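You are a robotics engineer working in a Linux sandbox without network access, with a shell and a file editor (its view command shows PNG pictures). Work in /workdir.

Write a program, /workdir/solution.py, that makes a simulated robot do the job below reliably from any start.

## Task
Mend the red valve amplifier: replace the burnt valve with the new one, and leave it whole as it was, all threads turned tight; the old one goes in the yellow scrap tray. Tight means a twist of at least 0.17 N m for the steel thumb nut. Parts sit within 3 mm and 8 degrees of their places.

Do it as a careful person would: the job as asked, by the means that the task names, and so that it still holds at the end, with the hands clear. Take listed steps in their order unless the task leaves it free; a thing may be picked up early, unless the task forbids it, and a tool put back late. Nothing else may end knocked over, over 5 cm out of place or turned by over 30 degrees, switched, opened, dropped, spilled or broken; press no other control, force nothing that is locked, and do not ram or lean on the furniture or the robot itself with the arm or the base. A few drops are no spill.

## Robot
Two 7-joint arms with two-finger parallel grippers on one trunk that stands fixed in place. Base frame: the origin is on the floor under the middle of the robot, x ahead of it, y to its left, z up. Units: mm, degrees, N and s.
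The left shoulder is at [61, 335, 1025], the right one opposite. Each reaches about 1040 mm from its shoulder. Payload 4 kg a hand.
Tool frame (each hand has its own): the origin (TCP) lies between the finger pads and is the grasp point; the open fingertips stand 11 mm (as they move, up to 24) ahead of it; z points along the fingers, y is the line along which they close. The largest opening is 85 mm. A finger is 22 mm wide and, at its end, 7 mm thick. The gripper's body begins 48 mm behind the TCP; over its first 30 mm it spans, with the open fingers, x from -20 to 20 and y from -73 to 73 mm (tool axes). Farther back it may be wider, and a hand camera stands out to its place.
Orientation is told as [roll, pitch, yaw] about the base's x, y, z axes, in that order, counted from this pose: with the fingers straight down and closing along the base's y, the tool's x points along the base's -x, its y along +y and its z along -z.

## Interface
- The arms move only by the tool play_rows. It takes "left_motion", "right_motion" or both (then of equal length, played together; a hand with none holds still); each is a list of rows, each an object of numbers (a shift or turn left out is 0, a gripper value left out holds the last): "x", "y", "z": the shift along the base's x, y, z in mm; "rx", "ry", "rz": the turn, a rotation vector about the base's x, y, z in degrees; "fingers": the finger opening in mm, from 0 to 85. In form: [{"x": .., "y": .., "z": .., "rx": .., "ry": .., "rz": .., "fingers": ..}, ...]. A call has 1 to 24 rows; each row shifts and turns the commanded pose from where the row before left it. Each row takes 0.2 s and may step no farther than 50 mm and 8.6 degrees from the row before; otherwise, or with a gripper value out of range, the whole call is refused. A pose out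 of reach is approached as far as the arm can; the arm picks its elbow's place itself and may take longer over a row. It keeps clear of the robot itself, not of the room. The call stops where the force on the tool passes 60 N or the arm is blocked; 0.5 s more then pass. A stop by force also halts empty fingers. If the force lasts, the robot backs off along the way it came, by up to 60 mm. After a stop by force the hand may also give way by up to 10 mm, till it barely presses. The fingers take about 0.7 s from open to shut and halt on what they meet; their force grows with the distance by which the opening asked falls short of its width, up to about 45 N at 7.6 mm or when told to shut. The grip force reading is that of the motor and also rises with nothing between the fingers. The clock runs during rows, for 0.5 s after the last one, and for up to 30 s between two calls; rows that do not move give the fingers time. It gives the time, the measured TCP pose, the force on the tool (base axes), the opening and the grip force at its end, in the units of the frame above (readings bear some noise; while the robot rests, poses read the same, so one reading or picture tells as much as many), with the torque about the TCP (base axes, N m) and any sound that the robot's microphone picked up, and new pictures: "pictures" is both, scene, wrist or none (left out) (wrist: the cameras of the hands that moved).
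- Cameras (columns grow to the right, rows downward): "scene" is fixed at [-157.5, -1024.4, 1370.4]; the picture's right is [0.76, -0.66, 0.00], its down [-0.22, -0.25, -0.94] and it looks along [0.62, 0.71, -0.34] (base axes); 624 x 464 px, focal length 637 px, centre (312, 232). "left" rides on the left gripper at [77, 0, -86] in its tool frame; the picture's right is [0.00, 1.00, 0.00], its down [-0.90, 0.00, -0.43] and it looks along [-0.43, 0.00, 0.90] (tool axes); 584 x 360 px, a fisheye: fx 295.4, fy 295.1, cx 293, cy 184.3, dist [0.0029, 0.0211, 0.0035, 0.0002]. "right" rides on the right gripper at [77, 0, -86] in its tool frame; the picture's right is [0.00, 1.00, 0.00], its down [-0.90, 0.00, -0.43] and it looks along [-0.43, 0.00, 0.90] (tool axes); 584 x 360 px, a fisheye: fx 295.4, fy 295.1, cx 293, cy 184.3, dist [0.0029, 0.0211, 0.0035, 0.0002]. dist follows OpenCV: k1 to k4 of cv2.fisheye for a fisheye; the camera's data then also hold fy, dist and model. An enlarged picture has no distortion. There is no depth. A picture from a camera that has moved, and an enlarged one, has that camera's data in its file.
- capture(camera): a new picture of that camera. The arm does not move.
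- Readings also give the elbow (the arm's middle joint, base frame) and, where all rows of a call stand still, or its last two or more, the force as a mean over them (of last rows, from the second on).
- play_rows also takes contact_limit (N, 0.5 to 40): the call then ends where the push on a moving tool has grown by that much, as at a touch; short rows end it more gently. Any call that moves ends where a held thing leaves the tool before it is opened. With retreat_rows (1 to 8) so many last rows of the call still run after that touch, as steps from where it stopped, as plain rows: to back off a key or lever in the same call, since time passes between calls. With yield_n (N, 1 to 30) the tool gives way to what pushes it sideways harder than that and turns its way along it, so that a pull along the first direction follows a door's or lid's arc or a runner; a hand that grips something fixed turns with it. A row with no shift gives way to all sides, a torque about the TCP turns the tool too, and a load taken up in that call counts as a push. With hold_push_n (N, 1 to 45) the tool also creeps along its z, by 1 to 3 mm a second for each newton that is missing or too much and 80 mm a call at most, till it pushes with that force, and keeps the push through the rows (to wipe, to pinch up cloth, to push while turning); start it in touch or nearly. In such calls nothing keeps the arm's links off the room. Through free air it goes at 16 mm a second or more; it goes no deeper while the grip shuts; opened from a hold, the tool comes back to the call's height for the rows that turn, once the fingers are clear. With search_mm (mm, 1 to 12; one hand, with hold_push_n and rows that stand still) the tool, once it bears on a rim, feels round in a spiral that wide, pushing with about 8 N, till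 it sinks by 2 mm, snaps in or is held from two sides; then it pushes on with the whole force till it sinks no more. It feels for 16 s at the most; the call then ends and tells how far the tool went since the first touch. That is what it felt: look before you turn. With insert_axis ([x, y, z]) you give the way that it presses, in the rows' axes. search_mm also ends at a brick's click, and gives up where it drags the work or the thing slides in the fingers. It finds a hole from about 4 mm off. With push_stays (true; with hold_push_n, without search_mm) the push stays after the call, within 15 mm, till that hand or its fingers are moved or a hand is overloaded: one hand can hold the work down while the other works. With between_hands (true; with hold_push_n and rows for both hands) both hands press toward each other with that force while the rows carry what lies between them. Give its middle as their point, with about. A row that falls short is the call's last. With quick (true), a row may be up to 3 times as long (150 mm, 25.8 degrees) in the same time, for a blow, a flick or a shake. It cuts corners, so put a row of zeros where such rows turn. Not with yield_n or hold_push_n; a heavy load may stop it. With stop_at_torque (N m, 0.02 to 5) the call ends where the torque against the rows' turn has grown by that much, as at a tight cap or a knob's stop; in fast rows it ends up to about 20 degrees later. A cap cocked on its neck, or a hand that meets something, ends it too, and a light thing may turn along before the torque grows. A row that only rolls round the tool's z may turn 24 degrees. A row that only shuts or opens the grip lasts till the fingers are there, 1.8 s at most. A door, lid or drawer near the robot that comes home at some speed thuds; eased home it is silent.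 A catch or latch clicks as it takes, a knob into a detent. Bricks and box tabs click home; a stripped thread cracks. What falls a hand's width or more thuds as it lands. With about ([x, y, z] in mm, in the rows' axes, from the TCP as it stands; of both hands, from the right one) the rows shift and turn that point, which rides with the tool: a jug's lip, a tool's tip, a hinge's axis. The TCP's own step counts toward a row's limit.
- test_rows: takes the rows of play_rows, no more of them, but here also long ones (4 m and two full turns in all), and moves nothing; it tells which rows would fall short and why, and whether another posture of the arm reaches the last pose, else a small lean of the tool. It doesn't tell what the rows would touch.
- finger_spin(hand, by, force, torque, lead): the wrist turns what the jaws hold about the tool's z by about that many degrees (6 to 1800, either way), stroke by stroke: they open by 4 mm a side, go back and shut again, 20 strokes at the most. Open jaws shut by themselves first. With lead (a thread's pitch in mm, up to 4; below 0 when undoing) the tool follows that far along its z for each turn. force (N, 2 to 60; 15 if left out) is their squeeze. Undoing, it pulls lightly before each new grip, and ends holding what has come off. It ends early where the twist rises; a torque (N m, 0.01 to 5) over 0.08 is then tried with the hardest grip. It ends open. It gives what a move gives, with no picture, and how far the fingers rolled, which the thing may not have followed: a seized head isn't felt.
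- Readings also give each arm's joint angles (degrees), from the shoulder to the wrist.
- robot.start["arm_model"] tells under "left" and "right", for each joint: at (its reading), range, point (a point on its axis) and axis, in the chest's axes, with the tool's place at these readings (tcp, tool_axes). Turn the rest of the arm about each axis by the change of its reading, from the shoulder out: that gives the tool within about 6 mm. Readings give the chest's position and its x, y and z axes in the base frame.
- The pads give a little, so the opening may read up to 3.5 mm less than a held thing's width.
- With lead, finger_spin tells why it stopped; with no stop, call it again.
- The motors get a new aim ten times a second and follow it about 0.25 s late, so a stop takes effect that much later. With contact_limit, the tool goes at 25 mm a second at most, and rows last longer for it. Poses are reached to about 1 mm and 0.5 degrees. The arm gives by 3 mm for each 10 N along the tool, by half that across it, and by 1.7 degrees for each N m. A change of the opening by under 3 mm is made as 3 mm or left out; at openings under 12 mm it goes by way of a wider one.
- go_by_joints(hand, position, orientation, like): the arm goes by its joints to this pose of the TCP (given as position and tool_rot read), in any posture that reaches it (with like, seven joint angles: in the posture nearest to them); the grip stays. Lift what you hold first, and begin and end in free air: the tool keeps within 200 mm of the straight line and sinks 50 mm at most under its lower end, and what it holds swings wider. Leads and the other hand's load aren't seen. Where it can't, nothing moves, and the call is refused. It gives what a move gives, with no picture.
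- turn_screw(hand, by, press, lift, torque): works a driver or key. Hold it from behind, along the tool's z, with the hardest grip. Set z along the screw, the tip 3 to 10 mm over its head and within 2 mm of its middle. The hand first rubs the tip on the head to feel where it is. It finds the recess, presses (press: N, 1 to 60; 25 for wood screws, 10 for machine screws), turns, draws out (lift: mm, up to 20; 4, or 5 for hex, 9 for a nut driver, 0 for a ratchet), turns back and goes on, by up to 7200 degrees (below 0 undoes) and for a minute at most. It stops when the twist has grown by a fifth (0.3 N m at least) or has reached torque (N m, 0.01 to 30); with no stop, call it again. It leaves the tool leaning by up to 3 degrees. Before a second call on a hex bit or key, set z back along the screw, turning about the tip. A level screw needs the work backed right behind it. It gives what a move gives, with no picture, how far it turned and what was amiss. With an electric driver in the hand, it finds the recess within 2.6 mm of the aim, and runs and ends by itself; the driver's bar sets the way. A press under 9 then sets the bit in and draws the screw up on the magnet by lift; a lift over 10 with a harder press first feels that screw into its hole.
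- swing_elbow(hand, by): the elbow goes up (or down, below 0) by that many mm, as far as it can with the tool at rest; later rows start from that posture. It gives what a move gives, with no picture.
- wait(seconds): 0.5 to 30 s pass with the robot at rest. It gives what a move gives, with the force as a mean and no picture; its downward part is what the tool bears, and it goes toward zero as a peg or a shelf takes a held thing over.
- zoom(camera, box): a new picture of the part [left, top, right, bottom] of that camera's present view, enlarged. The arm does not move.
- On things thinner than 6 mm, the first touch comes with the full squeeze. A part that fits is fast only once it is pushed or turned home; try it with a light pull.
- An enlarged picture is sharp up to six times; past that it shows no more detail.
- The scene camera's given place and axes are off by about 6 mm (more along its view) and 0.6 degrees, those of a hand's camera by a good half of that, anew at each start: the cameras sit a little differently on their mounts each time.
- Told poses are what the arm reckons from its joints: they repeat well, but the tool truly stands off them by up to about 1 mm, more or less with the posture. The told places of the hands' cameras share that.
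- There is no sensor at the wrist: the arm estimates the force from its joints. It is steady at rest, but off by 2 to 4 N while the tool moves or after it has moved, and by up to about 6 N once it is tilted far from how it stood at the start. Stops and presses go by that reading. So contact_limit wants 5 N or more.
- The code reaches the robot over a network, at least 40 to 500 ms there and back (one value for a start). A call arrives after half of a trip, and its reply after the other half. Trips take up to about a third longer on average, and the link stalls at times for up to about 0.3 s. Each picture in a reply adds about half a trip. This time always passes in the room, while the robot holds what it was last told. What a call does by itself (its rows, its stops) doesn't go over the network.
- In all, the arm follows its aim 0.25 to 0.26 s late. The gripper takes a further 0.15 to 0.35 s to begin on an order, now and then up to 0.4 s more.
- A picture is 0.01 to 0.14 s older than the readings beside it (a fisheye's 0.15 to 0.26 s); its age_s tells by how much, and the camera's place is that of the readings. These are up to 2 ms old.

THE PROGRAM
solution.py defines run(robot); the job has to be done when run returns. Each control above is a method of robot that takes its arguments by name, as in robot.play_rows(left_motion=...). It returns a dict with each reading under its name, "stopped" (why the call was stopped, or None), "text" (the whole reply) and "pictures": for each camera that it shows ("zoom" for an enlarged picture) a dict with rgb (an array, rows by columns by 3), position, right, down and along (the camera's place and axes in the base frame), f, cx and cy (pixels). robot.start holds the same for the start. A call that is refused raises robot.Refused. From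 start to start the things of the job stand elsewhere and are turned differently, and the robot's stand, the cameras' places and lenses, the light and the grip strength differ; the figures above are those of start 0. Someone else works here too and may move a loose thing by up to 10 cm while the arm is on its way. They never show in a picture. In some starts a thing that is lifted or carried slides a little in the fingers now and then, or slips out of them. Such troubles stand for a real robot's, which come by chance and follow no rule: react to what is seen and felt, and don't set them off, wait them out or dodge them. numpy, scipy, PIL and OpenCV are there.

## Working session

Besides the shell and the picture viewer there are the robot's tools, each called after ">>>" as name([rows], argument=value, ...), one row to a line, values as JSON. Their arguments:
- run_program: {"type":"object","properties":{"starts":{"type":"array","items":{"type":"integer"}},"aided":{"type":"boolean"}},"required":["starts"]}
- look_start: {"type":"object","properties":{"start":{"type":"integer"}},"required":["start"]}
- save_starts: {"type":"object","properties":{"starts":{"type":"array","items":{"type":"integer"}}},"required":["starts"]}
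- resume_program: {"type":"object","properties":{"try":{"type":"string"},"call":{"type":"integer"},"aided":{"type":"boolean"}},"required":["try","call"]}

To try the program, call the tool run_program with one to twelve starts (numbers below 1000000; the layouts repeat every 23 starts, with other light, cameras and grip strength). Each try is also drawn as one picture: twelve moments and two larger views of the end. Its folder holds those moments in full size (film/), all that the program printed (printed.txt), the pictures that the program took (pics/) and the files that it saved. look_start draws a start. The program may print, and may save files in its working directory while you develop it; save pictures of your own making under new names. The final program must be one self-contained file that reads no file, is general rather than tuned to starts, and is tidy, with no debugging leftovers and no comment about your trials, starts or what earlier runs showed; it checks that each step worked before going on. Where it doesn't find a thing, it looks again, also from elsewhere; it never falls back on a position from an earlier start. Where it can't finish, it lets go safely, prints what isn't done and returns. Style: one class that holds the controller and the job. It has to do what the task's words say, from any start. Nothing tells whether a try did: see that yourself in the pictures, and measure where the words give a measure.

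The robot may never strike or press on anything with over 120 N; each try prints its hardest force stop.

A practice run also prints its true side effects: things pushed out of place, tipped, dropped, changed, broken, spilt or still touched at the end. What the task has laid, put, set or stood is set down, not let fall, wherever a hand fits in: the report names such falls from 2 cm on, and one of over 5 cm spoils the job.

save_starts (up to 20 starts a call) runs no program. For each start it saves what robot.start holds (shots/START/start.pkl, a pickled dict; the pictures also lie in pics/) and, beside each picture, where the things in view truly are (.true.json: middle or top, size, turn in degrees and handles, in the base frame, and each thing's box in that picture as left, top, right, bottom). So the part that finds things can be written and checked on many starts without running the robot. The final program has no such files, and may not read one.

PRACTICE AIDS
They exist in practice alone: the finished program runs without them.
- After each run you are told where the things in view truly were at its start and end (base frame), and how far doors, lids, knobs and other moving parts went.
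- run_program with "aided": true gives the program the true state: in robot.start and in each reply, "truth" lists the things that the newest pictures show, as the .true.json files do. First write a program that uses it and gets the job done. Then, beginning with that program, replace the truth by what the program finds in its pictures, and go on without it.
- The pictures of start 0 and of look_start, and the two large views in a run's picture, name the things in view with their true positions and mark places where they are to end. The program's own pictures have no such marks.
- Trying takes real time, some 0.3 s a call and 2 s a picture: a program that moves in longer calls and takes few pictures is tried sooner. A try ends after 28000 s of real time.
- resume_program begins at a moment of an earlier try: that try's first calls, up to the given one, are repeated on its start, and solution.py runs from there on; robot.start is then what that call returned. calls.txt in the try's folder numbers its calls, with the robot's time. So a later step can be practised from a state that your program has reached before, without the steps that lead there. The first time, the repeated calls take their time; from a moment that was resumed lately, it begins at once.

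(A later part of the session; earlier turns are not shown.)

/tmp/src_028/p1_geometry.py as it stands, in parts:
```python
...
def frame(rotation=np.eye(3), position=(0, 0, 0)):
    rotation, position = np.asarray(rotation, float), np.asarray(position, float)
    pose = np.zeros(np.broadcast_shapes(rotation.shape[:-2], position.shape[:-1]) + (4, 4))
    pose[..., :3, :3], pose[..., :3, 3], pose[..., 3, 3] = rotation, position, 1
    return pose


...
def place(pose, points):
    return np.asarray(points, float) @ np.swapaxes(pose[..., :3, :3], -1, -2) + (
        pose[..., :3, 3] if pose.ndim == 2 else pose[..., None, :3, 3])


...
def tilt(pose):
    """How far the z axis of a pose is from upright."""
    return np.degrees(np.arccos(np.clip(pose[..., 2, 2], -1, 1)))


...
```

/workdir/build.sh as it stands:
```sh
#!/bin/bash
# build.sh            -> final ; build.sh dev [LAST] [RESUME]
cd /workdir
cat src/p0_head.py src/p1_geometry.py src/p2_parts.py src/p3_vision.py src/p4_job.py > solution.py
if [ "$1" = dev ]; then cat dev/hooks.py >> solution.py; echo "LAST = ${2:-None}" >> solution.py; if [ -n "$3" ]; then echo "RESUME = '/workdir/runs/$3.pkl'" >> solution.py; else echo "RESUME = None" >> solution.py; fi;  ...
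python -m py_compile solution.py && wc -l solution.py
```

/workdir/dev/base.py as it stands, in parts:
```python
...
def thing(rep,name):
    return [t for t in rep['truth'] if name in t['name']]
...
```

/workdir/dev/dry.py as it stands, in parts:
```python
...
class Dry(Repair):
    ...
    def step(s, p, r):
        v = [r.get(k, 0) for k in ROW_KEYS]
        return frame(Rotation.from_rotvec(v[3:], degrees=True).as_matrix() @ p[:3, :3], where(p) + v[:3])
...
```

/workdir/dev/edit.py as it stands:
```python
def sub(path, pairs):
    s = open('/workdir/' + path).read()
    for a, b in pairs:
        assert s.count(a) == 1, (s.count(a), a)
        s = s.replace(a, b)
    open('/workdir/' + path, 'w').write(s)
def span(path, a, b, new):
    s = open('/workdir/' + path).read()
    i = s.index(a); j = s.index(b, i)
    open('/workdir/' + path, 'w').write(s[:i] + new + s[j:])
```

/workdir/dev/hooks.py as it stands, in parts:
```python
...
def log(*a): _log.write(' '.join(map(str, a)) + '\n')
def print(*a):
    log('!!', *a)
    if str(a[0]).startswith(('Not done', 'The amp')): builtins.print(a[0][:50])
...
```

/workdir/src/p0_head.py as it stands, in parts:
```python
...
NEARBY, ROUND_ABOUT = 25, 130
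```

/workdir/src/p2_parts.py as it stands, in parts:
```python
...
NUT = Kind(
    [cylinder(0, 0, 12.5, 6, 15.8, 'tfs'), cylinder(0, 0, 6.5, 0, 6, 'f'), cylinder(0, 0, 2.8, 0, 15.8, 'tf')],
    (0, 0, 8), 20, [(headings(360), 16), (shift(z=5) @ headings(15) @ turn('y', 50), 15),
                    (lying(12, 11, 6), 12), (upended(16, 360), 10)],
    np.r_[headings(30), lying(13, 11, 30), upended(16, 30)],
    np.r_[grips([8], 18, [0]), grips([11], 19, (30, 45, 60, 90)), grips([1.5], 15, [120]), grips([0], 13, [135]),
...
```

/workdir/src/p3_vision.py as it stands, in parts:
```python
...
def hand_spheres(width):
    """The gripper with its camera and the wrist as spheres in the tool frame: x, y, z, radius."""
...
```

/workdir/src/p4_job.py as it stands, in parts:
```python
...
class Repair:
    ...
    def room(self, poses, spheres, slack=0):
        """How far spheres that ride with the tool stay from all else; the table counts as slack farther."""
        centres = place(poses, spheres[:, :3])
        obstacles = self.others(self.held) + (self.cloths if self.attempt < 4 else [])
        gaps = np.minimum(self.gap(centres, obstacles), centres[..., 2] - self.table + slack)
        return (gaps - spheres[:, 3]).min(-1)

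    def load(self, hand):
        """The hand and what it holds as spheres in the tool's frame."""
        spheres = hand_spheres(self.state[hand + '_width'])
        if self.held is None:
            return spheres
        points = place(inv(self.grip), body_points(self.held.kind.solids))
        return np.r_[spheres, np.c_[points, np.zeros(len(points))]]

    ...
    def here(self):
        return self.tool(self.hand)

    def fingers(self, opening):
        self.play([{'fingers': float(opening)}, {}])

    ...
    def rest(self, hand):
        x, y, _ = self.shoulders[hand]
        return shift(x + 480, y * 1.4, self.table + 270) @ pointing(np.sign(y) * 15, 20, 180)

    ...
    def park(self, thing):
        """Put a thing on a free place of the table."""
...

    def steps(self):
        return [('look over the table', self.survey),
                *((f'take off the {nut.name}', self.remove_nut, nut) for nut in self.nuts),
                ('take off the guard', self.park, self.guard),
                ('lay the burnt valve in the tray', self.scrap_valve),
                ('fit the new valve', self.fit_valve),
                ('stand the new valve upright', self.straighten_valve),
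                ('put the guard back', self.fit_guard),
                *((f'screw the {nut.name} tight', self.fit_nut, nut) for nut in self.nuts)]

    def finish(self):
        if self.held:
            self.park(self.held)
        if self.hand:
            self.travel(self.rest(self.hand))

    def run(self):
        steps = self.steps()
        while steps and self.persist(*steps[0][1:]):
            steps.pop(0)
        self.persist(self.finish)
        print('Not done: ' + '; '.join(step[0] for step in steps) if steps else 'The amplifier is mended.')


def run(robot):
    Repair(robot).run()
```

```bash
cd /workdir && cat dev/hooks.py; echo ------; cat dev/extra_drops.py.off; echo ------; cat dev/edit.py; echo -----; grep '^!!' runs/042_start240/log.txt | head -40; ls runs/042_start240; tail -3 runs/042_start240/calls.txt
```

```text
# ================= dev hooks
import pickle, time, builtins, traceback, os
np.set_printoptions(precision=1, suppress=True, linewidth=200)
_log = open('log.txt', 'a', buffering=1)
def log(*a): _log.write(' '.join(map(str, a)) + '\n')
def print(*a):
    log('!!', *a)
    if str(a[0]).startswith(('Not done', 'The amp')): builtins.print(a[0][:50])
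NAMES = {'amplifier': 'red valve amplifier', 'guard': 'black valve guard', 'right thumb nut': 'steel thumb nut', 'left thumb nut': 'steel thumb nut', 'burnt valve': 'burnt valve', 'new valve': 'new valve', 'valve holder': 'wooden valve holder', 'scrap tray': 'yellow scrap tray'}
CENTRE = {'amplifier': (0, 29, 3), 'guard': (0, 0, 44), 'valve holder': (0, 0, 12.5), 'scrap tray': (0, 0, 15)}
class Dev(Repair):
    calls = 0; npic = 0; events = []
    def error(s, thing):
        if thing.pose is None: return None
        c = place(thing.pose, CENTRE.get(thing.name, thing.kind.middle))
        T = [t for t in s.state.get('truth') or [] if t['name'] == NAMES.get(thing.name) and 'centre' in t]
        if not T: return c
        t = min(T, key=lambda t: norm(c - t['centre']))
        return f"at {c} err {c - t['centre']} yaw {heading(thing.pose[:3, 0]):.1f}/{t['yaw']} tilt {tilt(thing.pose):.1f}/{t['tilt']}"
    def call(s, control, **a):
        before = s.state[(s.hand or 'left') + '_joint angles']
        try: r = super().call(control, **a)
        finally:
            s.calls += 1
            if s.state.get('stopped') and control not in ('zoom', 'capture', 'finger_spin'): log('    stop', s.state['stopped'].split(';')[0].replace('the force on the tool changed by as much as was asked', 'touch')[8:120], where(s.here()), s.state[s.hand + '_contact_force'], s.state['time_s'])
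        if r.get('heard'): log('    heard', r['heard'], s.state['time_s'])
        if control == 'finger_spin': s.tw.append(f"{'S' if r['stopped'] else '-'}{r['fingers rolled']:.0f}")
        if control == 'go_by_joints': log('    jump', np.round(before), np.round(s.state[s.hand + '_joint angles']))
        return r
    def picture(s, *a):
        v = super().picture(*a); v.n = s.npic; s.npic += 1
        os.makedirs('v', exist_ok=True)
        p = dict(v.lens); p['rgb'] = cv2.imencode('.png', p['rgb'])[1]
        pickle.dump(dict(pic=p, pose=v.pose, tool=s.here(), hand=s.hand, width=s.state[s.hand + '_width'], truth=s.state.get('truth'), held=s.held and s.held.name, grip=s.grip,
                         things={t.name: (t.pose, t.seated) for t in s.things}), open(f'v/{v.n}.pkl', 'wb'))
        return v
    def fitted(s, *a, **k):
        r = super().fitted(*a, **k); s.fits.append(round(float(r[0]), 2)); return r
    fits = []
    def spot(s, thing, views, centre, radius):
        t = time.process_time(); r = super().spot(thing, views, centre, radius)
        log(f'  spot {thing.name} r{radius} {s.hand} views', [v.n for v in views], r, s.fits if len(s.fits) < 6 else sorted(s.fits)[:-5:-1], s.error(thing), f'cpu {time.process_time() - t:.1f}'); s.fits = []
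        return r
    def inspect(s):
        g = s.grip
        before = s.held.pose; r = super().inspect(); after = s.held.pose
        s.held.pose = before; e0 = s.error(s.held); s.held.pose = after
        log('  inspect', s.held.name, 'view', s.npic - 1, s.fits[::5] + [max(s.fits)], 'change', between(inv(g), inv(s.grip)), '\n     was', e0, '\n     now', s.error(s.held)); s.fits = []; return r
    def calibrate(s, hand, target):
        super().calibrate(hand, target); log('  calibrate', hand, between(frame(), s.mounts[hand]), s.error(s.guard))
    def take(s, thing, aim):
        t = time.process_time(); r = super().best_grasp(thing, aim)
        if r: g = r[2]; log('  grasp', thing.name, r[0], 'lean', round(180 - tilt(g)), 'camera', 'top' if g[2, 0] > 0 else 'below', 'h', round(place(g, [0, 0, 16])[2]), 'tool lean', round(180 - tilt(thing.pose @ r[1] @ g)), f'cpu {time.process_time() - t:.1f}')
        super().take(thing, aim)
    def make_way(s, thing, aim, *a):
        t = time.process_time(); log('  make way for', thing.name, len(aim.goals), *a); r = super().make_way(thing, aim, *a); log(f'  made way {r} cpu {time.process_time() - t:.1f}'); return r
    def centre(s, pose, sense):
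        o = where(s.offsets[s.hand]); super().centre(pose, sense); log('  centre', s.hand, where(s.offsets[s.hand]) - o, 'total', where(s.offsets[s.hand]), 'F', s.state[s.hand + '_contact_force'], 'at', where(s.here()))
    def catches(s, nut):
        r = super().catches(nut); log('  catches', r, where(nut.pose), s.state[s.hand + '_contact_force']); return r
    def jump(s, goal):
        r = super().jump(goal)
        if not r: log('    jump refused', where(s.here()), where(goal), np.round(s.state[s.hand + '_joint angles']))
        return r
    def check(s, thing, target):
        try: super().check(thing, target)
        finally: log('  check', thing.name, 'view', s.npic - 1, s.fits, s.error(thing)); s.fits = []
    def lower(s, *a, **k):
        r = super().lower(*a, **k); log('  lowered', s.held.name, round(s.too_high(r), 1), where(r), 'joints', np.round(s.state[s.hand + '_joint angles']), 't', s.state['time_s']); return r
    def feel_in(s, w):
        a = s.here(); t = s.state['time_s']; super().feel_in(w); log('  felt', between(a, s.here()), 'F', s.state[s.hand + '_contact_force'], 'dt', round(s.state['time_s'] - t))
    def lift(s, thing, pose):
        log('  lift', thing.name, s.hand, 'strokes', thing.strokes, 'width', s.state[s.hand + '_width'], 'force', s.state[s.hand + '_grasp_force'], 'joints', np.round(s.state[s.hand + '_joint angles']), 't', s.state['time_s']); super().lift(thing, pose)
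    def lean(s):
        r = super().lean()
        T = [t for t in s.state.get('truth') or [] if t['name'] == 'new valve']
        log('  lean', r, s.fits, 'true', [(np.subtract(t['centre'], middle(s.new)), t['tilt']) for t in T]); s.fits = []; return r
    def release(s):
        log('  release', s.held.name, middle(s.held), 'F', s.state[s.hand + '_contact_force']); super().release()
    def tighten(s, nut):
        s.tw = []
        try: super().tighten(nut)
        finally: log('  tighten', ' '.join(s.tw), 'z', round(s.here()[2, 3], 1)); s.tw = None
        s.picture(middle(nut), 40); log('  tight', s.error(nut))
    def persist(s, step, *a):
        s.fits = []
        log(f"== {step.__name__} {[t.name for t in a]} t {s.state['time_s']} cpu {time.process_time():.0f} wall {time.time() - s.t0:.0f}")
        s.save(step.__name__)
        return super().persist(step, *a)
    def save(s, tag):
        d = {k: v for k, v in s.__dict__.items() if k not in ('robot', 'state', 'lenses')}
        pickle.dump(dict(d, time=s.state['time_s'], lenses={h: dict(l) for h, l in s.lenses.items()}, shoulders=s.shoulders, kinds=None,
                         things=[dict(vars(t), kind=None) for t in s.things], cloths=[(c.pose, [tuple(p) for p in c.kind.solids]) for c in s.cloths], **{k: None for k in ('amplifier', 'guard', 'nuts', 'burnt', 'new', 'holder', 'tray', 'held')}), open(f'state{s.stepno}.pkl', 'wb'))
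        s.stepno += 1
    stepno = 0
    def restore(s, path):
        d = pickle.load(open(path, 'rb'))
        for k in ('mounts', 'hands', 'hand', 'table', 'ground', 'margins', 'outline', 'lenses', 'cameras', 'stepno', 'offsets', 'doubts'): setattr(s, k, d.get(k))
        s.doubts = s.doubts or {h: np.zeros(6) for h in HANDS}
        s.cloths = [SimpleNamespace(pose=p, kind=SimpleNamespace(solids=[Solid(*x) for x in c])) for p, c in d['cloths']]
        for k, t in enumerate(d['things']):
            vars(s.things[k]).update({a: b for a, b in t.items() if a != 'kind'})
    def steps(s): return super().steps()[s.stepno:LAST]
def run(robot):
    if RESUME:
        d = pickle.load(open(RESUME, 'rb')); robot.start.setdefault('pictures', {}).update(d['lenses'])
        if 'arm_model' not in robot.start: robot.start['arm_model'] = {h: {'point': [0, d['shoulders'][h] - robot.start['chest position']]} for h in HANDS}
    j = Dev(robot); j.t0 = time.time()
    if RESUME: j.restore(RESUME)
    try: j.run()
    except Exception: log('!! CRASH', traceback.format_exc()); builtins.print('CRASH')
    log('end', j.state['time_s'], 'wall', round(time.time() - j.t0))
------
SALT = 0; DROPS = {'remove_nut': (1, 1), 'fit_nut': (1, 2)}
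class Dropper(Dev):
    def __init__(s, robot):
        super().__init__(robot); s.rng = np.random.default_rng(int(robot.start['pictures']['left']['rgb'].sum()) + SALT)
    def persist(s, step, *a):
        p, n = DROPS.get(step.__name__, (0, 0)); s.budget = n * (s.rng.random() < p); s.stepname = step.__name__
        return super().persist(step, *a)
    def travel(s, goal):
        if s.held and s.budget > 0 and s.held is not s.holder and (s.held.kind is not NUT or tilt(s.held.pose) < 5):
            rows = s.way(goal)
            if rows:
                s.budget -= 1; rows = rows + [{}] * 3
                moving = [k for k, r in enumerate(rows) if r and norm([r[c] for c in 'xyz']) > 1] or [0]
                k = max(int(s.rng.choice(moving)) - 1, 0); first = max(k - 15, 0)
                s.play(rows[:first]); log('  DROP', s.held.name, k, 'of', len(rows))
                s.play(rows[first:k] + [dict(rows[k], fingers=s.held.kind.width + 12.)] + rows[k + 1:k + 3])
                log('  dropped about', middle(s.held)); s.fingers(0)
        super().travel(goal)
Dev = Dropper
def _steps(s):
    st = Repair.steps(s); k = int(s.rng.integers(2)); return [st[0], st[1 + k], st[7 + k]]
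Dropper.steps = _steps
------
def sub(path, pairs):
    s = open('/workdir/' + path).read()
    for a, b in pairs:
        assert s.count(a) == 1, (s.count(a), a)
        s = s.replace(a, b)
    open('/workdir/' + path, 'w').write(s)
def span(path, a, b, new):
    s = open('/workdir/' + path).read()
    i = s.index(a); j = s.index(b, i)
    open('/workdir/' + path, 'w').write(s[:i] + new + s[j:])
-----
!! the left thumb nut slipped out of the fingers
!! the left thumb nut is nowhere to be seen
!! the left thumb nut is nowhere to be seen
!! the left thumb nut is nowhere to be seen
!! the left thumb nut is nowhere to be seen
!! the left thumb nut is nowhere to be seen
!! there is no way to take the left thumb nut
!! the left thumb nut is nowhere to be seen
!! the left thumb nut is nowhere to be seen
!! the left thumb nut is nowhere to be seen
!! Not done: take off the left thumb nut; take off the guard; lay the burnt valve in the tray; fit the new valve; stand the new valve upright
calls.txt
film
film.png
log.txt
pics
printed.txt
solution.py
state0.pkl
state1.pkl
state2.pkl
state3.pkl
v
1098 2845.7 s zoom
1099 2850.7 s test_rows
1100 2855.1 s play_rows
```

```bash
cd /workdir && python - <<'EOF'
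exec(open('dev/edit.py').read())
span('src/p4_job.py', "    def steps(self):", "def run(robot):", '''    def steps(self):
        """The steps that mend the amplifier, going by how things stand."""
        opening = [*((f'take off the {nut.name}', self.remove_nut, nut) for nut in self.nuts if nut.seated),
                   ('take off the guard', self.park, self.guard),
                   *((f'pick up the {nut.name}', self.park, nut) for nut in self.nuts if not nut.seated)]
        mending = [('lay the burnt valve in the tray', self.scrap_valve),
                   ('fit the new valve', self.fit_valve),
                   ('stand the new valve upright', self.straighten_valve)]
        closing = [('put the guard back', self.fit_guard),
                   *((f'screw the {nut.name} tight', self.fit_nut, nut) for nut in self.nuts)]
        return opening + ([] if self.new.seated else mending) + closing

    def withdraw(self):
        if self.held:
            self.park(self.held)
        if self.hand:
            self.travel(self.rest(self.hand))

    def work(self, steps):
        """Do steps in their order till one fails, and get clear; gives the names of those not done."""
        while steps and self.persist(*steps[0][1:]):
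            steps.pop(0)
        self.persist(self.withdraw)
        return [step[0] for step in steps]

    def run(self):
        """Do the job; where a nut may have fallen close by the guard, the guard comes off to get at it."""
        undone = self.work([('look over the table', self.survey)] + self.steps())
        if undone and self.guard.seated and not all(nut.seated for nut in self.nuts):
            undone = self.work(self.steps())
        print('Not done: ' + '; '.join(undone) if undone else 'The amplifier is mended.')


''')
sub('dev/hooks.py', [("    def steps(s): return super().steps()[s.stepno:LAST]\n", "")])
EOF
cat > dev/extra.py <<'EOF'
SALT = 0
class Dropper(Dev):
    def __init__(s, robot):
        super().__init__(robot); s.rng = np.random.default_rng(int(robot.start['pictures']['left']['rgb'].sum()) + SALT)
        s.when = (('remove_nut', 'fit_nut')[s.rng.integers(2)], s.nuts[s.rng.integers(2)]); s.budget = 1; s.armed = False
    def persist(s, step, *a):
        s.armed = step.__name__ == s.when[0] and a[0] is s.when[1]
        return super().persist(step, *a)
    def travel(s, goal):
        if s.held and s.armed and s.budget > 0 and tilt(s.held.pose) < 5:
            s.budget = 0; nut = s.held
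            x = np.sign(nut.seat[0, 3]) * s.rng.uniform(70, 112); y = s.rng.choice([-1, 1]) * s.rng.uniform(22, 45)
            ref = goal if s.when[0] == 'fit_nut' else s.here()
            for z in range(35, 140, 5):
                p = frame(ref[:3, :3], place(s.amplifier.pose, [x, y, z + 26]))
                if s.room(p, np.r_[s.load(s.hand), hand_spheres(38)]) > 4: break
            super().travel(p); log('  DROP', nut.name, s.when[0], round(x), round(y), z)
            s.fingers(36)
            for t in s.state.get('truth') or []:
                if 'nut' in t['name']: log('   nut', place(inv(s.amplifier.pose), t['centre']), t['tilt'])
            s.fingers(0)
        super().travel(goal)
    def steps(s):
        return [st for st in super().steps() if 'valve' not in st[0]]
    def spot(s, thing, views, centre, radius):
        r = super().spot(thing, views, centre, radius)
        if thing.kind is NUT and radius <= NEARBY:
            log('     nuts true', [(place(inv(s.amplifier.pose), t['centre']).round(), t['tilt']) for t in s.state.get('truth') or [] if 'nut' in t['name']])
        return r
Dev = Dropper
EOF
./build.sh dev
```

```text
1562 solution.py
```

>>> run_program(starts=[1,2,3,4,5,6,7,8,9,10,11,12], aided=true)

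```text
start 1: the program ran to its end; ended at 0 s after 0 calls; force stops 0; side effects: none; picture: runs/044_start1/film.png
truly, at the start (base frame, mm): red valve amplifier middle [690.0, 45.0, 799.0], turned -89.0 degrees; black valve guard middle [661.0, 44.0, 840.0], turned -89.0 degrees; small valve middle [660.0, 104.0, 828.0], turned -89.0 degrees; small valve middle [661.0, 64.0, 828.0], turned -89.0 degrees; new valve middle [675.0, -198.0, 766.0], turned -11.0 degrees; steel thumb nut middle [659.0, 170.0, 807.0], turned -89.0 degrees; steel thumb nut middle [663.0, -82.0, 807.0], turned -89.0 degrees; burnt valve middle [662.0, -2.0, 837.0], turned -89.0 degrees; yellow scrap tray top [940.0, 254.0, 754.0], turned -100.0 degrees; wooden valve holder middle [653.0, -244.0, 762.0], turned -109.0 degrees; blue cloth middle [718.0, 360.0, 771.0], its own corners [[605.0, 340.0, 751.0], [709.0, 360.0, 751.0], [843.0, 433.0, 752.0], [680.0, 318.0, 754.0]], 18% lying open
truly, at the end (base frame, mm): red valve amplifier middle [690.0, 45.0, 799.0], turned -89.0 degrees; black valve guard middle [661.0, 44.0, 840.0], turned -89.0 degrees; small valve middle [660.0, 104.0, 828.0], turned -89.0 degrees; small valve middle [661.0, 64.0, 828.0], turned -89.0 degrees; new valve middle [675.0, -198.0, 766.0], turned -11.0 degrees; steel thumb nut middle [659.0, 170.0, 807.0], turned -89.0 degrees; steel thumb nut middle [663.0, -82.0, 807.0], turned -89.0 degrees; burnt valve middle [662.0, -2.0, 837.0], turned -89.0 degrees; yellow scrap tray top [940.0, 254.0, 754.0], turned -100.0 degrees; wooden valve holder middle [653.0, -244.0, 762.0], turned -109.0 degrees; blue cloth middle [718.0, 360.0, 771.0], its own corners [[605.0, 340.0, 751.0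], [709.0, 360.0, 751.0], [843.0, 433.0, 752.0], [680.0, 318.0, 754.0]], 18% lying open
CRASH

start 2: the program ran to its end; ended at 0 s after 0 calls; force stops 0; side effects: none; picture: runs/044_start2/film.png
truly, at the start (base frame, mm): red valve amplifier middle [654.0, 31.0, 799.0], turned -87.0 degrees; black valve guard middle [625.0, 30.0, 840.0], turned -87.0 degrees; small valve middle [622.0, 90.0, 828.0], turned -87.0 degrees; small valve middle [624.0, 50.0, 828.0], turned -87.0 degrees; new valve middle [730.0, -263.0, 766.0], turned -10.0 degrees; steel thumb nut middle [619.0, 156.0, 807.0], turned -87.0 degrees; steel thumb nut middle [631.0, -96.0, 807.0], turned -87.0 degrees; burnt valve middle [627.0, -16.0, 837.0], turned -87.0 degrees; yellow scrap tray top [851.0, 248.0, 754.0], turned -91.0 degrees; wooden valve holder middle [646.0, -280.0, 762.0], turned -110.0 degrees; blue cloth middle [668.0, 360.0, 771.0], its own corners [[555.0, 340.0, 751.0], [659.0, 360.0, 751.0], [793.0, 433.0, 752.0], [630.0, 318.0, 754.0]], 18% lying open
truly, at the end (base frame, mm): red valve amplifier middle [654.0, 31.0, 799.0], turned -87.0 degrees; black valve guard middle [625.0, 30.0, 840.0], turned -87.0 degrees; small valve middle [622.0, 90.0, 828.0], turned -87.0 degrees; small valve middle [624.0, 50.0, 828.0], turned -87.0 degrees; new valve middle [730.0, -263.0, 766.0], turned -10.0 degrees; steel thumb nut middle [619.0, 156.0, 807.0], turned -87.0 degrees; steel thumb nut middle [631.0, -96.0, 807.0], turned -87.0 degrees; burnt valve middle [627.0, -16.0, 837.0], turned -87.0 degrees; yellow scrap tray top [851.0, 248.0, 754.0], turned -91.0 degrees; wooden valve holder middle [646.0, -280.0, 762.0], turned -110.0 degrees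; blue cloth middle [668.0, 360.0, 771.0], its own corners [[555.0, 340.0, 751.0], [659.0, 360.0, 751.0], [793.0, 433.0, 752.0], [630.0, 318.0, 754.0]], 18% lying open
CRASH

start 3: the program ran to its end; ended at 0 s after 0 calls; force stops 0; side effects: none; picture: runs/044_start3/film.png
truly, at the start (base frame, mm): red valve amplifier middle [627.0, 31.0, 799.0], turned -105.0 degrees; black valve guard middle [599.0, 38.0, 840.0], turned -105.0 degrees; small valve middle [614.0, 96.0, 828.0], turned -105.0 degrees; small valve middle [604.0, 58.0, 828.0], turned -105.0 degrees; new valve middle [713.0, -328.0, 766.0], turned -173.0 degrees; steel thumb nut middle [631.0, 160.0, 807.0], turned -105.0 degrees; steel thumb nut middle [566.0, -83.0, 807.0], turned -105.0 degrees; burnt valve middle [587.0, -6.0, 837.0], turned -105.0 degrees; yellow scrap tray top [871.0, 199.0, 754.0], turned -85.0 degrees; wooden valve holder middle [622.0, -283.0, 762.0], turned -85.0 degrees
truly, at the end (base frame, mm): red valve amplifier middle [627.0, 31.0, 799.0], turned -105.0 degrees; black valve guard middle [599.0, 38.0, 840.0], turned -105.0 degrees; small valve middle [614.0, 96.0, 828.0], turned -105.0 degrees; small valve middle [604.0, 58.0, 828.0], turned -105.0 degrees; new valve middle [713.0, -328.0, 766.0], turned -173.0 degrees; steel thumb nut middle [631.0, 160.0, 807.0], turned -105.0 degrees; steel thumb nut middle [566.0, -83.0, 807.0], turned -105.0 degrees; burnt valve middle [587.0, -6.0, 837.0], turned -105.0 degrees; yellow scrap tray top [871.0, 199.0, 754.0], turned -85.0 degrees; wooden valve holder middle [622.0, -283.0, 762.0], turned -85.0 degrees
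CRASH

start 4: the program ran to its end; ended at 0 s after 0 calls; force stops 0; side effects: none; picture: runs/044_start4/film.png
truly, at the start (base frame, mm): red valve amplifier middle [679.0, 57.0, 799.0], turned -75.0 degrees; black valve guard middle [651.0, 50.0, 840.0], turned -75.0 degrees; small valve middle [636.0, 108.0, 828.0], turned -75.0 degrees; small valve middle [646.0, 69.0, 828.0], turned -75.0 degrees; new valve middle [675.0, -319.0, 766.0], turned 62.0 degrees; steel thumb nut middle [619.0, 171.0, 807.0], turned -75.0 degrees; steel thumb nut middle [683.0, -72.0, 807.0], turned -75.0 degrees; burnt valve middle [663.0, 5.0, 837.0], turned -75.0 degrees; yellow scrap tray top [923.0, 189.0, 754.0], turned -88.0 degrees
truly, at the end (base frame, mm): red valve amplifier middle [679.0, 57.0, 799.0], turned -75.0 degrees; black valve guard middle [651.0, 50.0, 840.0], turned -75.0 degrees; small valve middle [636.0, 108.0, 828.0], turned -75.0 degrees; small valve middle [646.0, 69.0, 828.0], turned -75.0 degrees; new valve middle [675.0, -319.0, 766.0], turned 62.0 degrees; steel thumb nut middle [619.0, 171.0, 807.0], turned -75.0 degrees; steel thumb nut middle [683.0, -72.0, 807.0], turned -75.0 degrees; burnt valve middle [663.0, 5.0, 837.0], turned -75.0 degrees; yellow scrap tray top [923.0, 189.0, 754.0], turned -88.0 degrees
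CRASH

start 5: the program ran to its end; ended at 0 s after 0 calls; force stops 0; side effects: none; picture: runs/044_start5/film.png
truly, at the start (base frame, mm): red valve amplifier middle [682.0, 28.0, 799.0], turned -88.0 degrees; black valve guard middle [653.0, 27.0, 840.0], turned -88.0 degrees; small valve middle [650.0, 86.0, 828.0], turned -88.0 degrees; small valve middle [652.0, 47.0, 828.0], turned -88.0 degrees; new valve middle [672.0, -320.0, 766.0], turned -154.0 degrees; steel thumb nut middle [648.0, 152.0, 807.0], turned -88.0 degrees; steel thumb nut middle [658.0, -99.0, 807.0], turned -88.0 degrees; burnt valve middle [655.0, -19.0, 837.0], turned -88.0 degrees; yellow scrap tray top [929.0, 211.0, 754.0], turned -102.0 degrees
truly, at the end (base frame, mm): red valve amplifier middle [682.0, 28.0, 799.0], turned -88.0 degrees; black valve guard middle [653.0, 27.0, 840.0], turned -88.0 degrees; small valve middle [650.0, 86.0, 828.0], turned -88.0 degrees; small valve middle [652.0, 47.0, 828.0], turned -88.0 degrees; new valve middle [672.0, -320.0, 766.0], turned -154.0 degrees; steel thumb nut middle [648.0, 152.0, 807.0], turned -88.0 degrees; steel thumb nut middle [658.0, -99.0, 807.0], turned -88.0 degrees; burnt valve middle [655.0, -19.0, 837.0], turned -88.0 degrees; yellow scrap tray top [929.0, 211.0, 754.0], turned -102.0 degrees
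CRASH

start 6: the program ran to its end; ended at 0 s after 0 calls; force stops 0; side effects: none; picture: runs/044_start6/film.png
truly, at the start (base frame, mm): red valve amplifier middle [605.0, 7.0, 799.0], turned -79.0 degrees; black valve guard middle [576.0, 2.0, 840.0], turned -79.0 degrees; small valve middle [565.0, 61.0, 828.0], turned -79.0 degrees; small valve middle [572.0, 21.0, 828.0], turned -79.0 degrees; new valve middle [697.0, -208.0, 766.0], turned -92.0 degrees; steel thumb nut middle [552.0, 125.0, 807.0], turned -79.0 degrees; steel thumb nut middle [601.0, -122.0, 807.0], turned -79.0 degrees; burnt valve middle [585.0, -43.0, 837.0], turned -79.0 degrees; yellow scrap tray top [893.0, 279.0, 754.0], turned -98.0 degrees; wooden valve holder middle [650.0, -250.0, 762.0], turned -90.0 degrees; blue cloth middle [668.0, 360.0, 771.0], its own corners [[555.0, 340.0, 751.0], [659.0, 360.0, 751.0], [793.0, 433.0, 752.0], [630.0, 318.0, 754.0]], 18% lying open
truly, at the end (base frame, mm): red valve amplifier middle [605.0, 7.0, 799.0], turned -79.0 degrees; black valve guard middle [576.0, 2.0, 840.0], turned -79.0 degrees; small valve middle [565.0, 61.0, 828.0], turned -79.0 degrees; small valve middle [572.0, 21.0, 828.0], turned -79.0 degrees; new valve middle [697.0, -208.0, 766.0], turned -92.0 degrees; steel thumb nut middle [552.0, 125.0, 807.0], turned -79.0 degrees; steel thumb nut middle [601.0, -122.0, 807.0], turned -79.0 degrees; burnt valve middle [585.0, -43.0, 837.0], turned -79.0 degrees; yellow scrap tray top [893.0, 279.0, 754.0], turned -98.0 degrees; wooden valve holder middle [650.0, -250.0, 762.0], turned -90.0 degrees; blue cloth middle [668.0, 360.0, 771.0], its own corners [[555.0, 340.0, 751.0], [659.0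, 360.0, 751.0], [793.0, 433.0, 752.0], [630.0, 318.0, 754.0]], 18% lying open
CRASH

start 7: the program ran to its end; ended at 0 s after 0 calls; force stops 0; side effects: none; picture: runs/044_start7/film.png
truly, at the start (base frame, mm): red valve amplifier middle [627.0, 45.0, 799.0], turned -75.0 degrees; black valve guard middle [599.0, 37.0, 840.0], turned -75.0 degrees; small valve middle [583.0, 95.0, 828.0], turned -75.0 degrees; small valve middle [593.0, 57.0, 828.0], turned -75.0 degrees; new valve middle [549.0, -308.0, 766.0], turned 8.0 degrees; steel thumb nut middle [566.0, 159.0, 807.0], turned -75.0 degrees; steel thumb nut middle [632.0, -84.0, 807.0], turned -75.0 degrees; burnt valve middle [611.0, -7.0, 837.0], turned -75.0 degrees; yellow scrap tray top [871.0, 203.0, 754.0], turned -72.0 degrees; wooden valve holder middle [662.0, -257.0, 762.0], turned -101.0 degrees; blue cloth middle [668.0, 310.0, 771.0], its own corners [[555.0, 290.0, 751.0], [659.0, 310.0, 751.0], [793.0, 383.0, 752.0], [630.0, 268.0, 754.0]], 18% lying open
truly, at the end (base frame, mm): red valve amplifier middle [627.0, 45.0, 799.0], turned -75.0 degrees; black valve guard middle [599.0, 37.0, 840.0], turned -75.0 degrees; small valve middle [583.0, 95.0, 828.0], turned -75.0 degrees; small valve middle [593.0, 57.0, 828.0], turned -75.0 degrees; new valve middle [549.0, -308.0, 766.0], turned 8.0 degrees; steel thumb nut middle [566.0, 159.0, 807.0], turned -75.0 degrees; steel thumb nut middle [632.0, -84.0, 807.0], turned -75.0 degrees; burnt valve middle [611.0, -7.0, 837.0], turned -75.0 degrees; yellow scrap tray top [871.0, 203.0, 754.0], turned -72.0 degrees; wooden valve holder middle [662.0, -257.0, 762.0], turned -101.0 degrees; blue cloth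 middle [668.0, 310.0, 771.0], its own corners [[555.0, 290.0, 751.0], [659.0, 310.0, 751.0], [793.0, 383.0, 752.0], [630.0, 268.0, 754.0]], 18% lying open
CRASH

start 8: the program ran to its end; ended at 0 s after 0 calls; force stops 0; side effects: none; picture: runs/044_start8/film.png
truly, at the start (base frame, mm): red valve amplifier middle [671.0, -60.0, 799.0], turned -96.0 degrees; black valve guard middle [642.0, -57.0, 840.0], turned -96.0 degrees; small valve middle [647.0, 3.0, 828.0], turned -96.0 degrees; small valve middle [644.0, -37.0, 828.0], turned -96.0 degrees; new valve middle [753.0, -305.0, 765.0], turned 87.0 degrees; steel thumb nut middle [654.0, 68.0, 807.0], turned -96.0 degrees; steel thumb nut middle [629.0, -182.0, 807.0], turned -96.0 degrees; burnt valve middle [637.0, -103.0, 837.0], turned -96.0 degrees; yellow scrap tray top [883.0, 174.0, 754.0], turned -106.0 degrees
truly, at the end (base frame, mm): red valve amplifier middle [671.0, -60.0, 799.0], turned -96.0 degrees; black valve guard middle [642.0, -57.0, 840.0], turned -96.0 degrees; small valve middle [647.0, 3.0, 828.0], turned -96.0 degrees; small valve middle [644.0, -37.0, 828.0], turned -96.0 degrees; new valve middle [753.0, -305.0, 765.0], turned 87.0 degrees; steel thumb nut middle [654.0, 68.0, 807.0], turned -96.0 degrees; steel thumb nut middle [629.0, -182.0, 807.0], turned -96.0 degrees; burnt valve middle [637.0, -103.0, 837.0], turned -96.0 degrees; yellow scrap tray top [883.0, 174.0, 754.0], turned -106.0 degrees
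CRASH

start 9: the program ran to its end; ended at 0 s after 0 calls; force stops 0; side effects: none; picture: runs/044_start9/film.png
truly, at the start (base frame, mm): red valve amplifier middle [622.0, 44.0, 799.0], turned -77.0 degrees; black valve guard middle [593.0, 37.0, 840.0], turned -77.0 degrees; small valve middle [579.0, 96.0, 828.0], turned -77.0 degrees; small valve middle [588.0, 57.0, 828.0], turned -77.0 degrees; new valve middle [573.0, -220.0, 766.0], turned 66.0 degrees; steel thumb nut middle [565.0, 160.0, 807.0], turned -77.0 degrees; steel thumb nut middle [621.0, -86.0, 807.0], turned -77.0 degrees; burnt valve middle [603.0, -8.0, 837.0], turned -77.0 degrees; yellow scrap tray top [860.0, 292.0, 754.0], turned -91.0 degrees; wooden valve holder middle [624.0, -243.0, 762.0], turned -129.0 degrees; blue cloth middle [668.0, 360.0, 771.0], its own corners [[555.0, 340.0, 751.0], [659.0, 360.0, 751.0], [793.0, 433.0, 752.0], [630.0, 318.0, 754.0]], 18% lying open
truly, at the end (base frame, mm): red valve amplifier middle [622.0, 44.0, 799.0], turned -77.0 degrees; black valve guard middle [593.0, 37.0, 840.0], turned -77.0 degrees; small valve middle [579.0, 96.0, 828.0], turned -77.0 degrees; small valve middle [588.0, 57.0, 828.0], turned -77.0 degrees; new valve middle [573.0, -220.0, 766.0], turned 66.0 degrees; steel thumb nut middle [565.0, 160.0, 807.0], turned -77.0 degrees; steel thumb nut middle [621.0, -86.0, 807.0], turned -77.0 degrees; burnt valve middle [603.0, -8.0, 837.0], turned -77.0 degrees; yellow scrap tray top [860.0, 292.0, 754.0], turned -91.0 degrees; wooden valve holder middle [624.0, -243.0, 762.0], turned -129.0 degrees; blue cloth middle [668.0, 360.0, 771.0], its own corners [[555.0, 340.0, 751.0], [659.0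, 360.0, 751.0], [793.0, 433.0, 752.0], [630.0, 318.0, 754.0]], 18% lying open
CRASH

start 10: the program ran to its end; ended at 0 s after 0 calls; force stops 0; side effects: none; picture: runs/044_start10/film.png
truly, at the start (base frame, mm): red valve amplifier middle [550.0, -392.0, 799.0], turned -143.0 degrees; black valve guard middle [532.0, -369.0, 840.0], turned -143.0 degrees; small valve middle [580.0, -332.0, 828.0], turned -143.0 degrees; small valve middle [548.0, -357.0, 828.0], turned -143.0 degrees; new valve middle [374.0, -622.0, 765.0], turned -25.0 degrees; steel thumb nut middle [633.0, -292.0, 807.0], turned -143.0 degrees; steel thumb nut middle [432.0, -445.0, 807.0], turned -143.0 degrees; burnt valve middle [496.0, -397.0, 837.0], turned -143.0 degrees; yellow scrap tray top [900.0, -427.0, 754.0], turned -146.0 degrees; wooden valve holder middle [324.0, -609.0, 762.0], turned -117.0 degrees
truly, at the end (base frame, mm): red valve amplifier middle [550.0, -392.0, 799.0], turned -143.0 degrees; black valve guard middle [532.0, -369.0, 840.0], turned -143.0 degrees; small valve middle [580.0, -332.0, 828.0], turned -143.0 degrees; small valve middle [548.0, -357.0, 828.0], turned -143.0 degrees; new valve middle [374.0, -622.0, 765.0], turned -25.0 degrees; steel thumb nut middle [633.0, -292.0, 807.0], turned -143.0 degrees; steel thumb nut middle [432.0, -445.0, 807.0], turned -143.0 degrees; burnt valve middle [496.0, -397.0, 837.0], turned -143.0 degrees; yellow scrap tray top [900.0, -427.0, 754.0], turned -146.0 degrees; wooden valve holder middle [324.0, -609.0, 762.0], turned -117.0 degrees
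CRASH

start 11: the program ran to its end; ended at 0 s after 0 calls; force stops 0; side effects: none; picture: runs/044_start11/film.png
truly, at the start (base frame, mm): red valve amplifier middle [613.0, 23.0, 799.0], turned -106.0 degrees; black valve guard middle [585.0, 31.0, 840.0], turned -106.0 degrees; small valve middle [601.0, 89.0, 828.0], turned -106.0 degrees; small valve middle [590.0, 50.0, 828.0], turned -106.0 degrees; new valve middle [645.0, -327.0, 765.0], turned -96.0 degrees; steel thumb nut middle [619.0, 152.0, 807.0], turned -106.0 degrees; steel thumb nut middle [551.0, -90.0, 807.0], turned -106.0 degrees; burnt valve middle [573.0, -13.0, 837.0], turned -106.0 degrees; yellow scrap tray top [873.0, 196.0, 754.0], turned -81.0 degrees; blue cloth middle [668.0, 310.0, 771.0], its own corners [[555.0, 290.0, 751.0], [659.0, 310.0, 751.0], [793.0, 383.0, 752.0], [630.0, 268.0, 754.0]], 18% lying open; wooden valve holder middle [650.0, -273.0, 762.0], turned -74.0 degrees
truly, at the end (base frame, mm): red valve amplifier middle [613.0, 23.0, 799.0], turned -106.0 degrees; black valve guard middle [585.0, 31.0, 840.0], turned -106.0 degrees; small valve middle [601.0, 89.0, 828.0], turned -106.0 degrees; small valve middle [590.0, 50.0, 828.0], turned -106.0 degrees; new valve middle [645.0, -327.0, 765.0], turned -96.0 degrees; steel thumb nut middle [619.0, 152.0, 807.0], turned -106.0 degrees; steel thumb nut middle [551.0, -90.0, 807.0], turned -106.0 degrees; burnt valve middle [573.0, -13.0, 837.0], turned -106.0 degrees; yellow scrap tray top [873.0, 196.0, 754.0], turned -81.0 degrees; blue cloth middle [668.0, 310.0, 771.0], its own corners [[555.0, 290.0, 751.0], [659.0, 310.0, 751.0], [793.0, 383.0, 752.0], [630.0, 268.0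, 754.0]], 18% lying open; wooden valve holder middle [650.0, -273.0, 762.0], turned -74.0 degrees
CRASH

start 12: the program ran to its end; ended at 0 s after 0 calls; force stops 0; side effects: none; picture: runs/044_start12/film.png
truly, at the start (base frame, mm): red valve amplifier middle [653.0, -7.0, 799.0], turned -86.0 degrees; black valve guard middle [624.0, -9.0, 840.0], turned -86.0 degrees; small valve middle [620.0, 51.0, 828.0], turned -86.0 degrees; small valve middle [623.0, 11.0, 828.0], turned -86.0 degrees; new valve middle [611.0, -230.0, 766.0], turned 141.0 degrees; steel thumb nut middle [615.0, 117.0, 807.0], turned -86.0 degrees; steel thumb nut middle [633.0, -135.0, 807.0], turned -86.0 degrees; burnt valve middle [627.0, -55.0, 837.0], turned -86.0 degrees; yellow scrap tray top [884.0, 159.0, 754.0], turned -77.0 degrees; wooden valve holder middle [691.0, -288.0, 762.0], turned -86.0 degrees; blue cloth middle [668.0, 310.0, 771.0], its own corners [[555.0, 290.0, 751.0], [659.0, 310.0, 751.0], [793.0, 383.0, 752.0], [630.0, 268.0, 754.0]], 18% lying open
truly, at the end (base frame, mm): red valve amplifier middle [653.0, -7.0, 799.0], turned -86.0 degrees; black valve guard middle [624.0, -9.0, 840.0], turned -86.0 degrees; small valve middle [620.0, 51.0, 828.0], turned -86.0 degrees; small valve middle [623.0, 11.0, 828.0], turned -86.0 degrees; new valve middle [611.0, -230.0, 766.0], turned 141.0 degrees; steel thumb nut middle [615.0, 117.0, 807.0], turned -86.0 degrees; steel thumb nut middle [633.0, -135.0, 807.0], turned -86.0 degrees; burnt valve middle [627.0, -55.0, 837.0], turned -86.0 degrees; yellow scrap tray top [884.0, 159.0, 754.0], turned -77.0 degrees; wooden valve holder middle [691.0, -288.0, 762.0], turned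 -86.0 degrees; blue cloth middle [668.0, 310.0, 771.0], its own corners [[555.0, 290.0, 751.0], [659.0, 310.0, 751.0], [793.0, 383.0, 752.0], [630.0, 268.0, 754.0]], 18% lying open
CRASH
```

```bash
cd /workdir && cat runs/044_start1/log.txt; cat dev/dry.py | head -40
```

```text
== survey [] t 0.0 cpu 0 wall 0
!! CRASH Traceback (most recent call last):
  File "solution.py", line 1528, in run
    try: j.run()
         ~~~~~^^
  File "solution.py", line 1410, in run
    undone = self.work([('look over the table', self.survey)] + self.steps())
  File "solution.py", line 1403, in work
    while steps and self.persist(*steps[0][1:]):
                    ~~~~~~~~~~~~^^^^^^^^^^^^^^^
  File "solution.py", line 1540, in persist
    return super().persist(step, *a)
           ~~~~~~~~~~~~~~~^^^^^^^^^^
  File "solution.py", line 1507, in persist
    s.save(step.__name__)
    ~~~~~~^^^^^^^^^^^^^^^
  File "solution.py", line 1511, in save
    pickle.dump(dict(d, time=s.state['time_s'], lenses={h: dict(l) for h, l in s.lenses.items()}, shoulders=s.shoulders, kinds=None,
    ~~~~~~~~~~~^^^^^^^^^^^^^^^^^^^^^^^^^^^^^^^^^^^^^^^^^^^^^^^^^^^^^^^^^^^^^^^^^^^^^^^^^^^^^^^^^^^^^^^^^^^^^^^^^^^^^^^^^^^^^^^^^^^^^
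                     things=[dict(vars(t), kind=None) for t in s.things], cloths=[(c.pose, [tuple(p) for p in c.kind.solids]) for c in s.cloths], **{k: None for k in ('amplifier', 'guard', 'nuts', 'burnt', 'new', 'holder', 'tray', 'held')}), open(f'state{s.stepno}.pkl', 'wb'))
                     ^^^^^^^^^^^^^^^^^^^^^^^^^^^^^^^^^^^^^^^^^^^^^^^^^^^^^^^^^^^^^^^^^^^^^^^^^^^^^^^^^^^^^^^^^^^^^^^^^^^^^^^^^^^^^^^^^^^^^^^^^^^^^^^^^^^^^^^^^^^^^^^^^^^^^^^^^^^^^^^^^^^^^^^^^^^^^^^^^^^^^^^^^^^^^^^^^^^^^^^^^^^^^^^^^^^^^^^^^^^^^^^^^^^^^^^^^^^^^^^^^^^^^^^^^^^^^^^^
_pickle.PicklingError: Can't pickle <class '<run_path>.Kind'>: import of module '<run_path>' failed

end 0.0 wall 0
"""kinematic dry run of the planning from a saved state: dry.py RUN [RUN..]"""
exec(open('/workdir/dev/off.py').read())
class Dry(Repair):
    verbose = True
    def setup(s):
        s.poses = {h: s.rest(h) for h in HANDS}; s.robot.test_rows = s.test_rows; s.pulls = 0; s.sync(); s.nrows = 0; s.minroom = {}
    def sync(s):
        for h in HANDS:
            s.state[h + '_position'] = where(s.poses[h]); s.state[h + '_tool_rot'] = Rotation.from_matrix(s.poses[h][:3, :3] @ DOWN).as_euler('xyz', degrees=True)
            s.state[h + '_joint angles'] = [0, 20, 0, 0, 0, 20, 0]
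    def step(s, p, r):
        v = [r.get(k, 0) for k in ROW_KEYS]
        return frame(Rotation.from_rotvec(v[3:], degrees=True).as_matrix() @ p[:3, :3], where(p) + v[:3])
    def test_rows(s, **k):
        p = s.poses[s.hand]; last = None
        for r in list(k.values())[0]:
            p = s.step(p, r); j = posture(s.hand, s.shoulders[s.hand], p, 25)[0]
            if last is not None and abs(j - last)[[4, 6]].max() > 200 or abs(j[5]) > 117: return {'text': 'short'}
            last = j
        return {'text': ''}
    def call(s, control, **a):
        h = s.hand; stopped = None
        if control == 'go_by_joints':
            s.poses[h] = frame(Rotation.from_euler('xyz', a['orientation'], degrees=True).as_matrix() @ DOWN, a['position']); s.say('jump')
        if control == 'finger_spin': stopped = 'torque asked'
        if control == 'play_rows':
            for r in a[h + '_motion']:
                assert norm([r.get(k, 0) for k in 'xyz']) <= 50 and (norm([r.get(k, 0) for k in ('rx', 'ry', 'rz')]) <= 8.6 or abs(r['rz']) <= 24 and not r.get('rx')), r
                p = s.step(s.poses[h], r); s.nrows += 1
                if r == {'z': 4.}: s.pulls += 1
                if r in ({'z': 4.}, {'z': -4.}) and (s.target.seated and s.target.strokes < 33 or s.held): continue
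                if 'contact_limit' in a and s.held and (p @ inv(s.grip))[2, 3] < s.held.origin[2, 3] - 1:
                    stopped = 'touch'; s.heard += 'snap'; break
                s.poses[h] = p
                if 'fingers' in r:
                    s.state[h + '_width'] = r['fingers'] or s.target.kind.width
                    s.state[h + '_ft_torque'] = [0, 0, .4 if not r['fingers'] and s.target.strokes <= 0 else 0]
        s.sync()
        if s.held: s.held.pose = s.here() @ inv(s.grip)
        return {'stopped': stopped}
```

```bash
cd /workdir && python - <<'EOF'
exec(open('dev/edit.py').read())
sub('dev/extra.py', [("s.nuts[s.rng.integers(2)]); s.budget", "int(s.rng.integers(2))); s.budget"), ("a[0] is s.when[1]", "a[0] is s.nuts[s.when[1]]")])
EOF
./build.sh dev
```

```text
1562 solution.py
```

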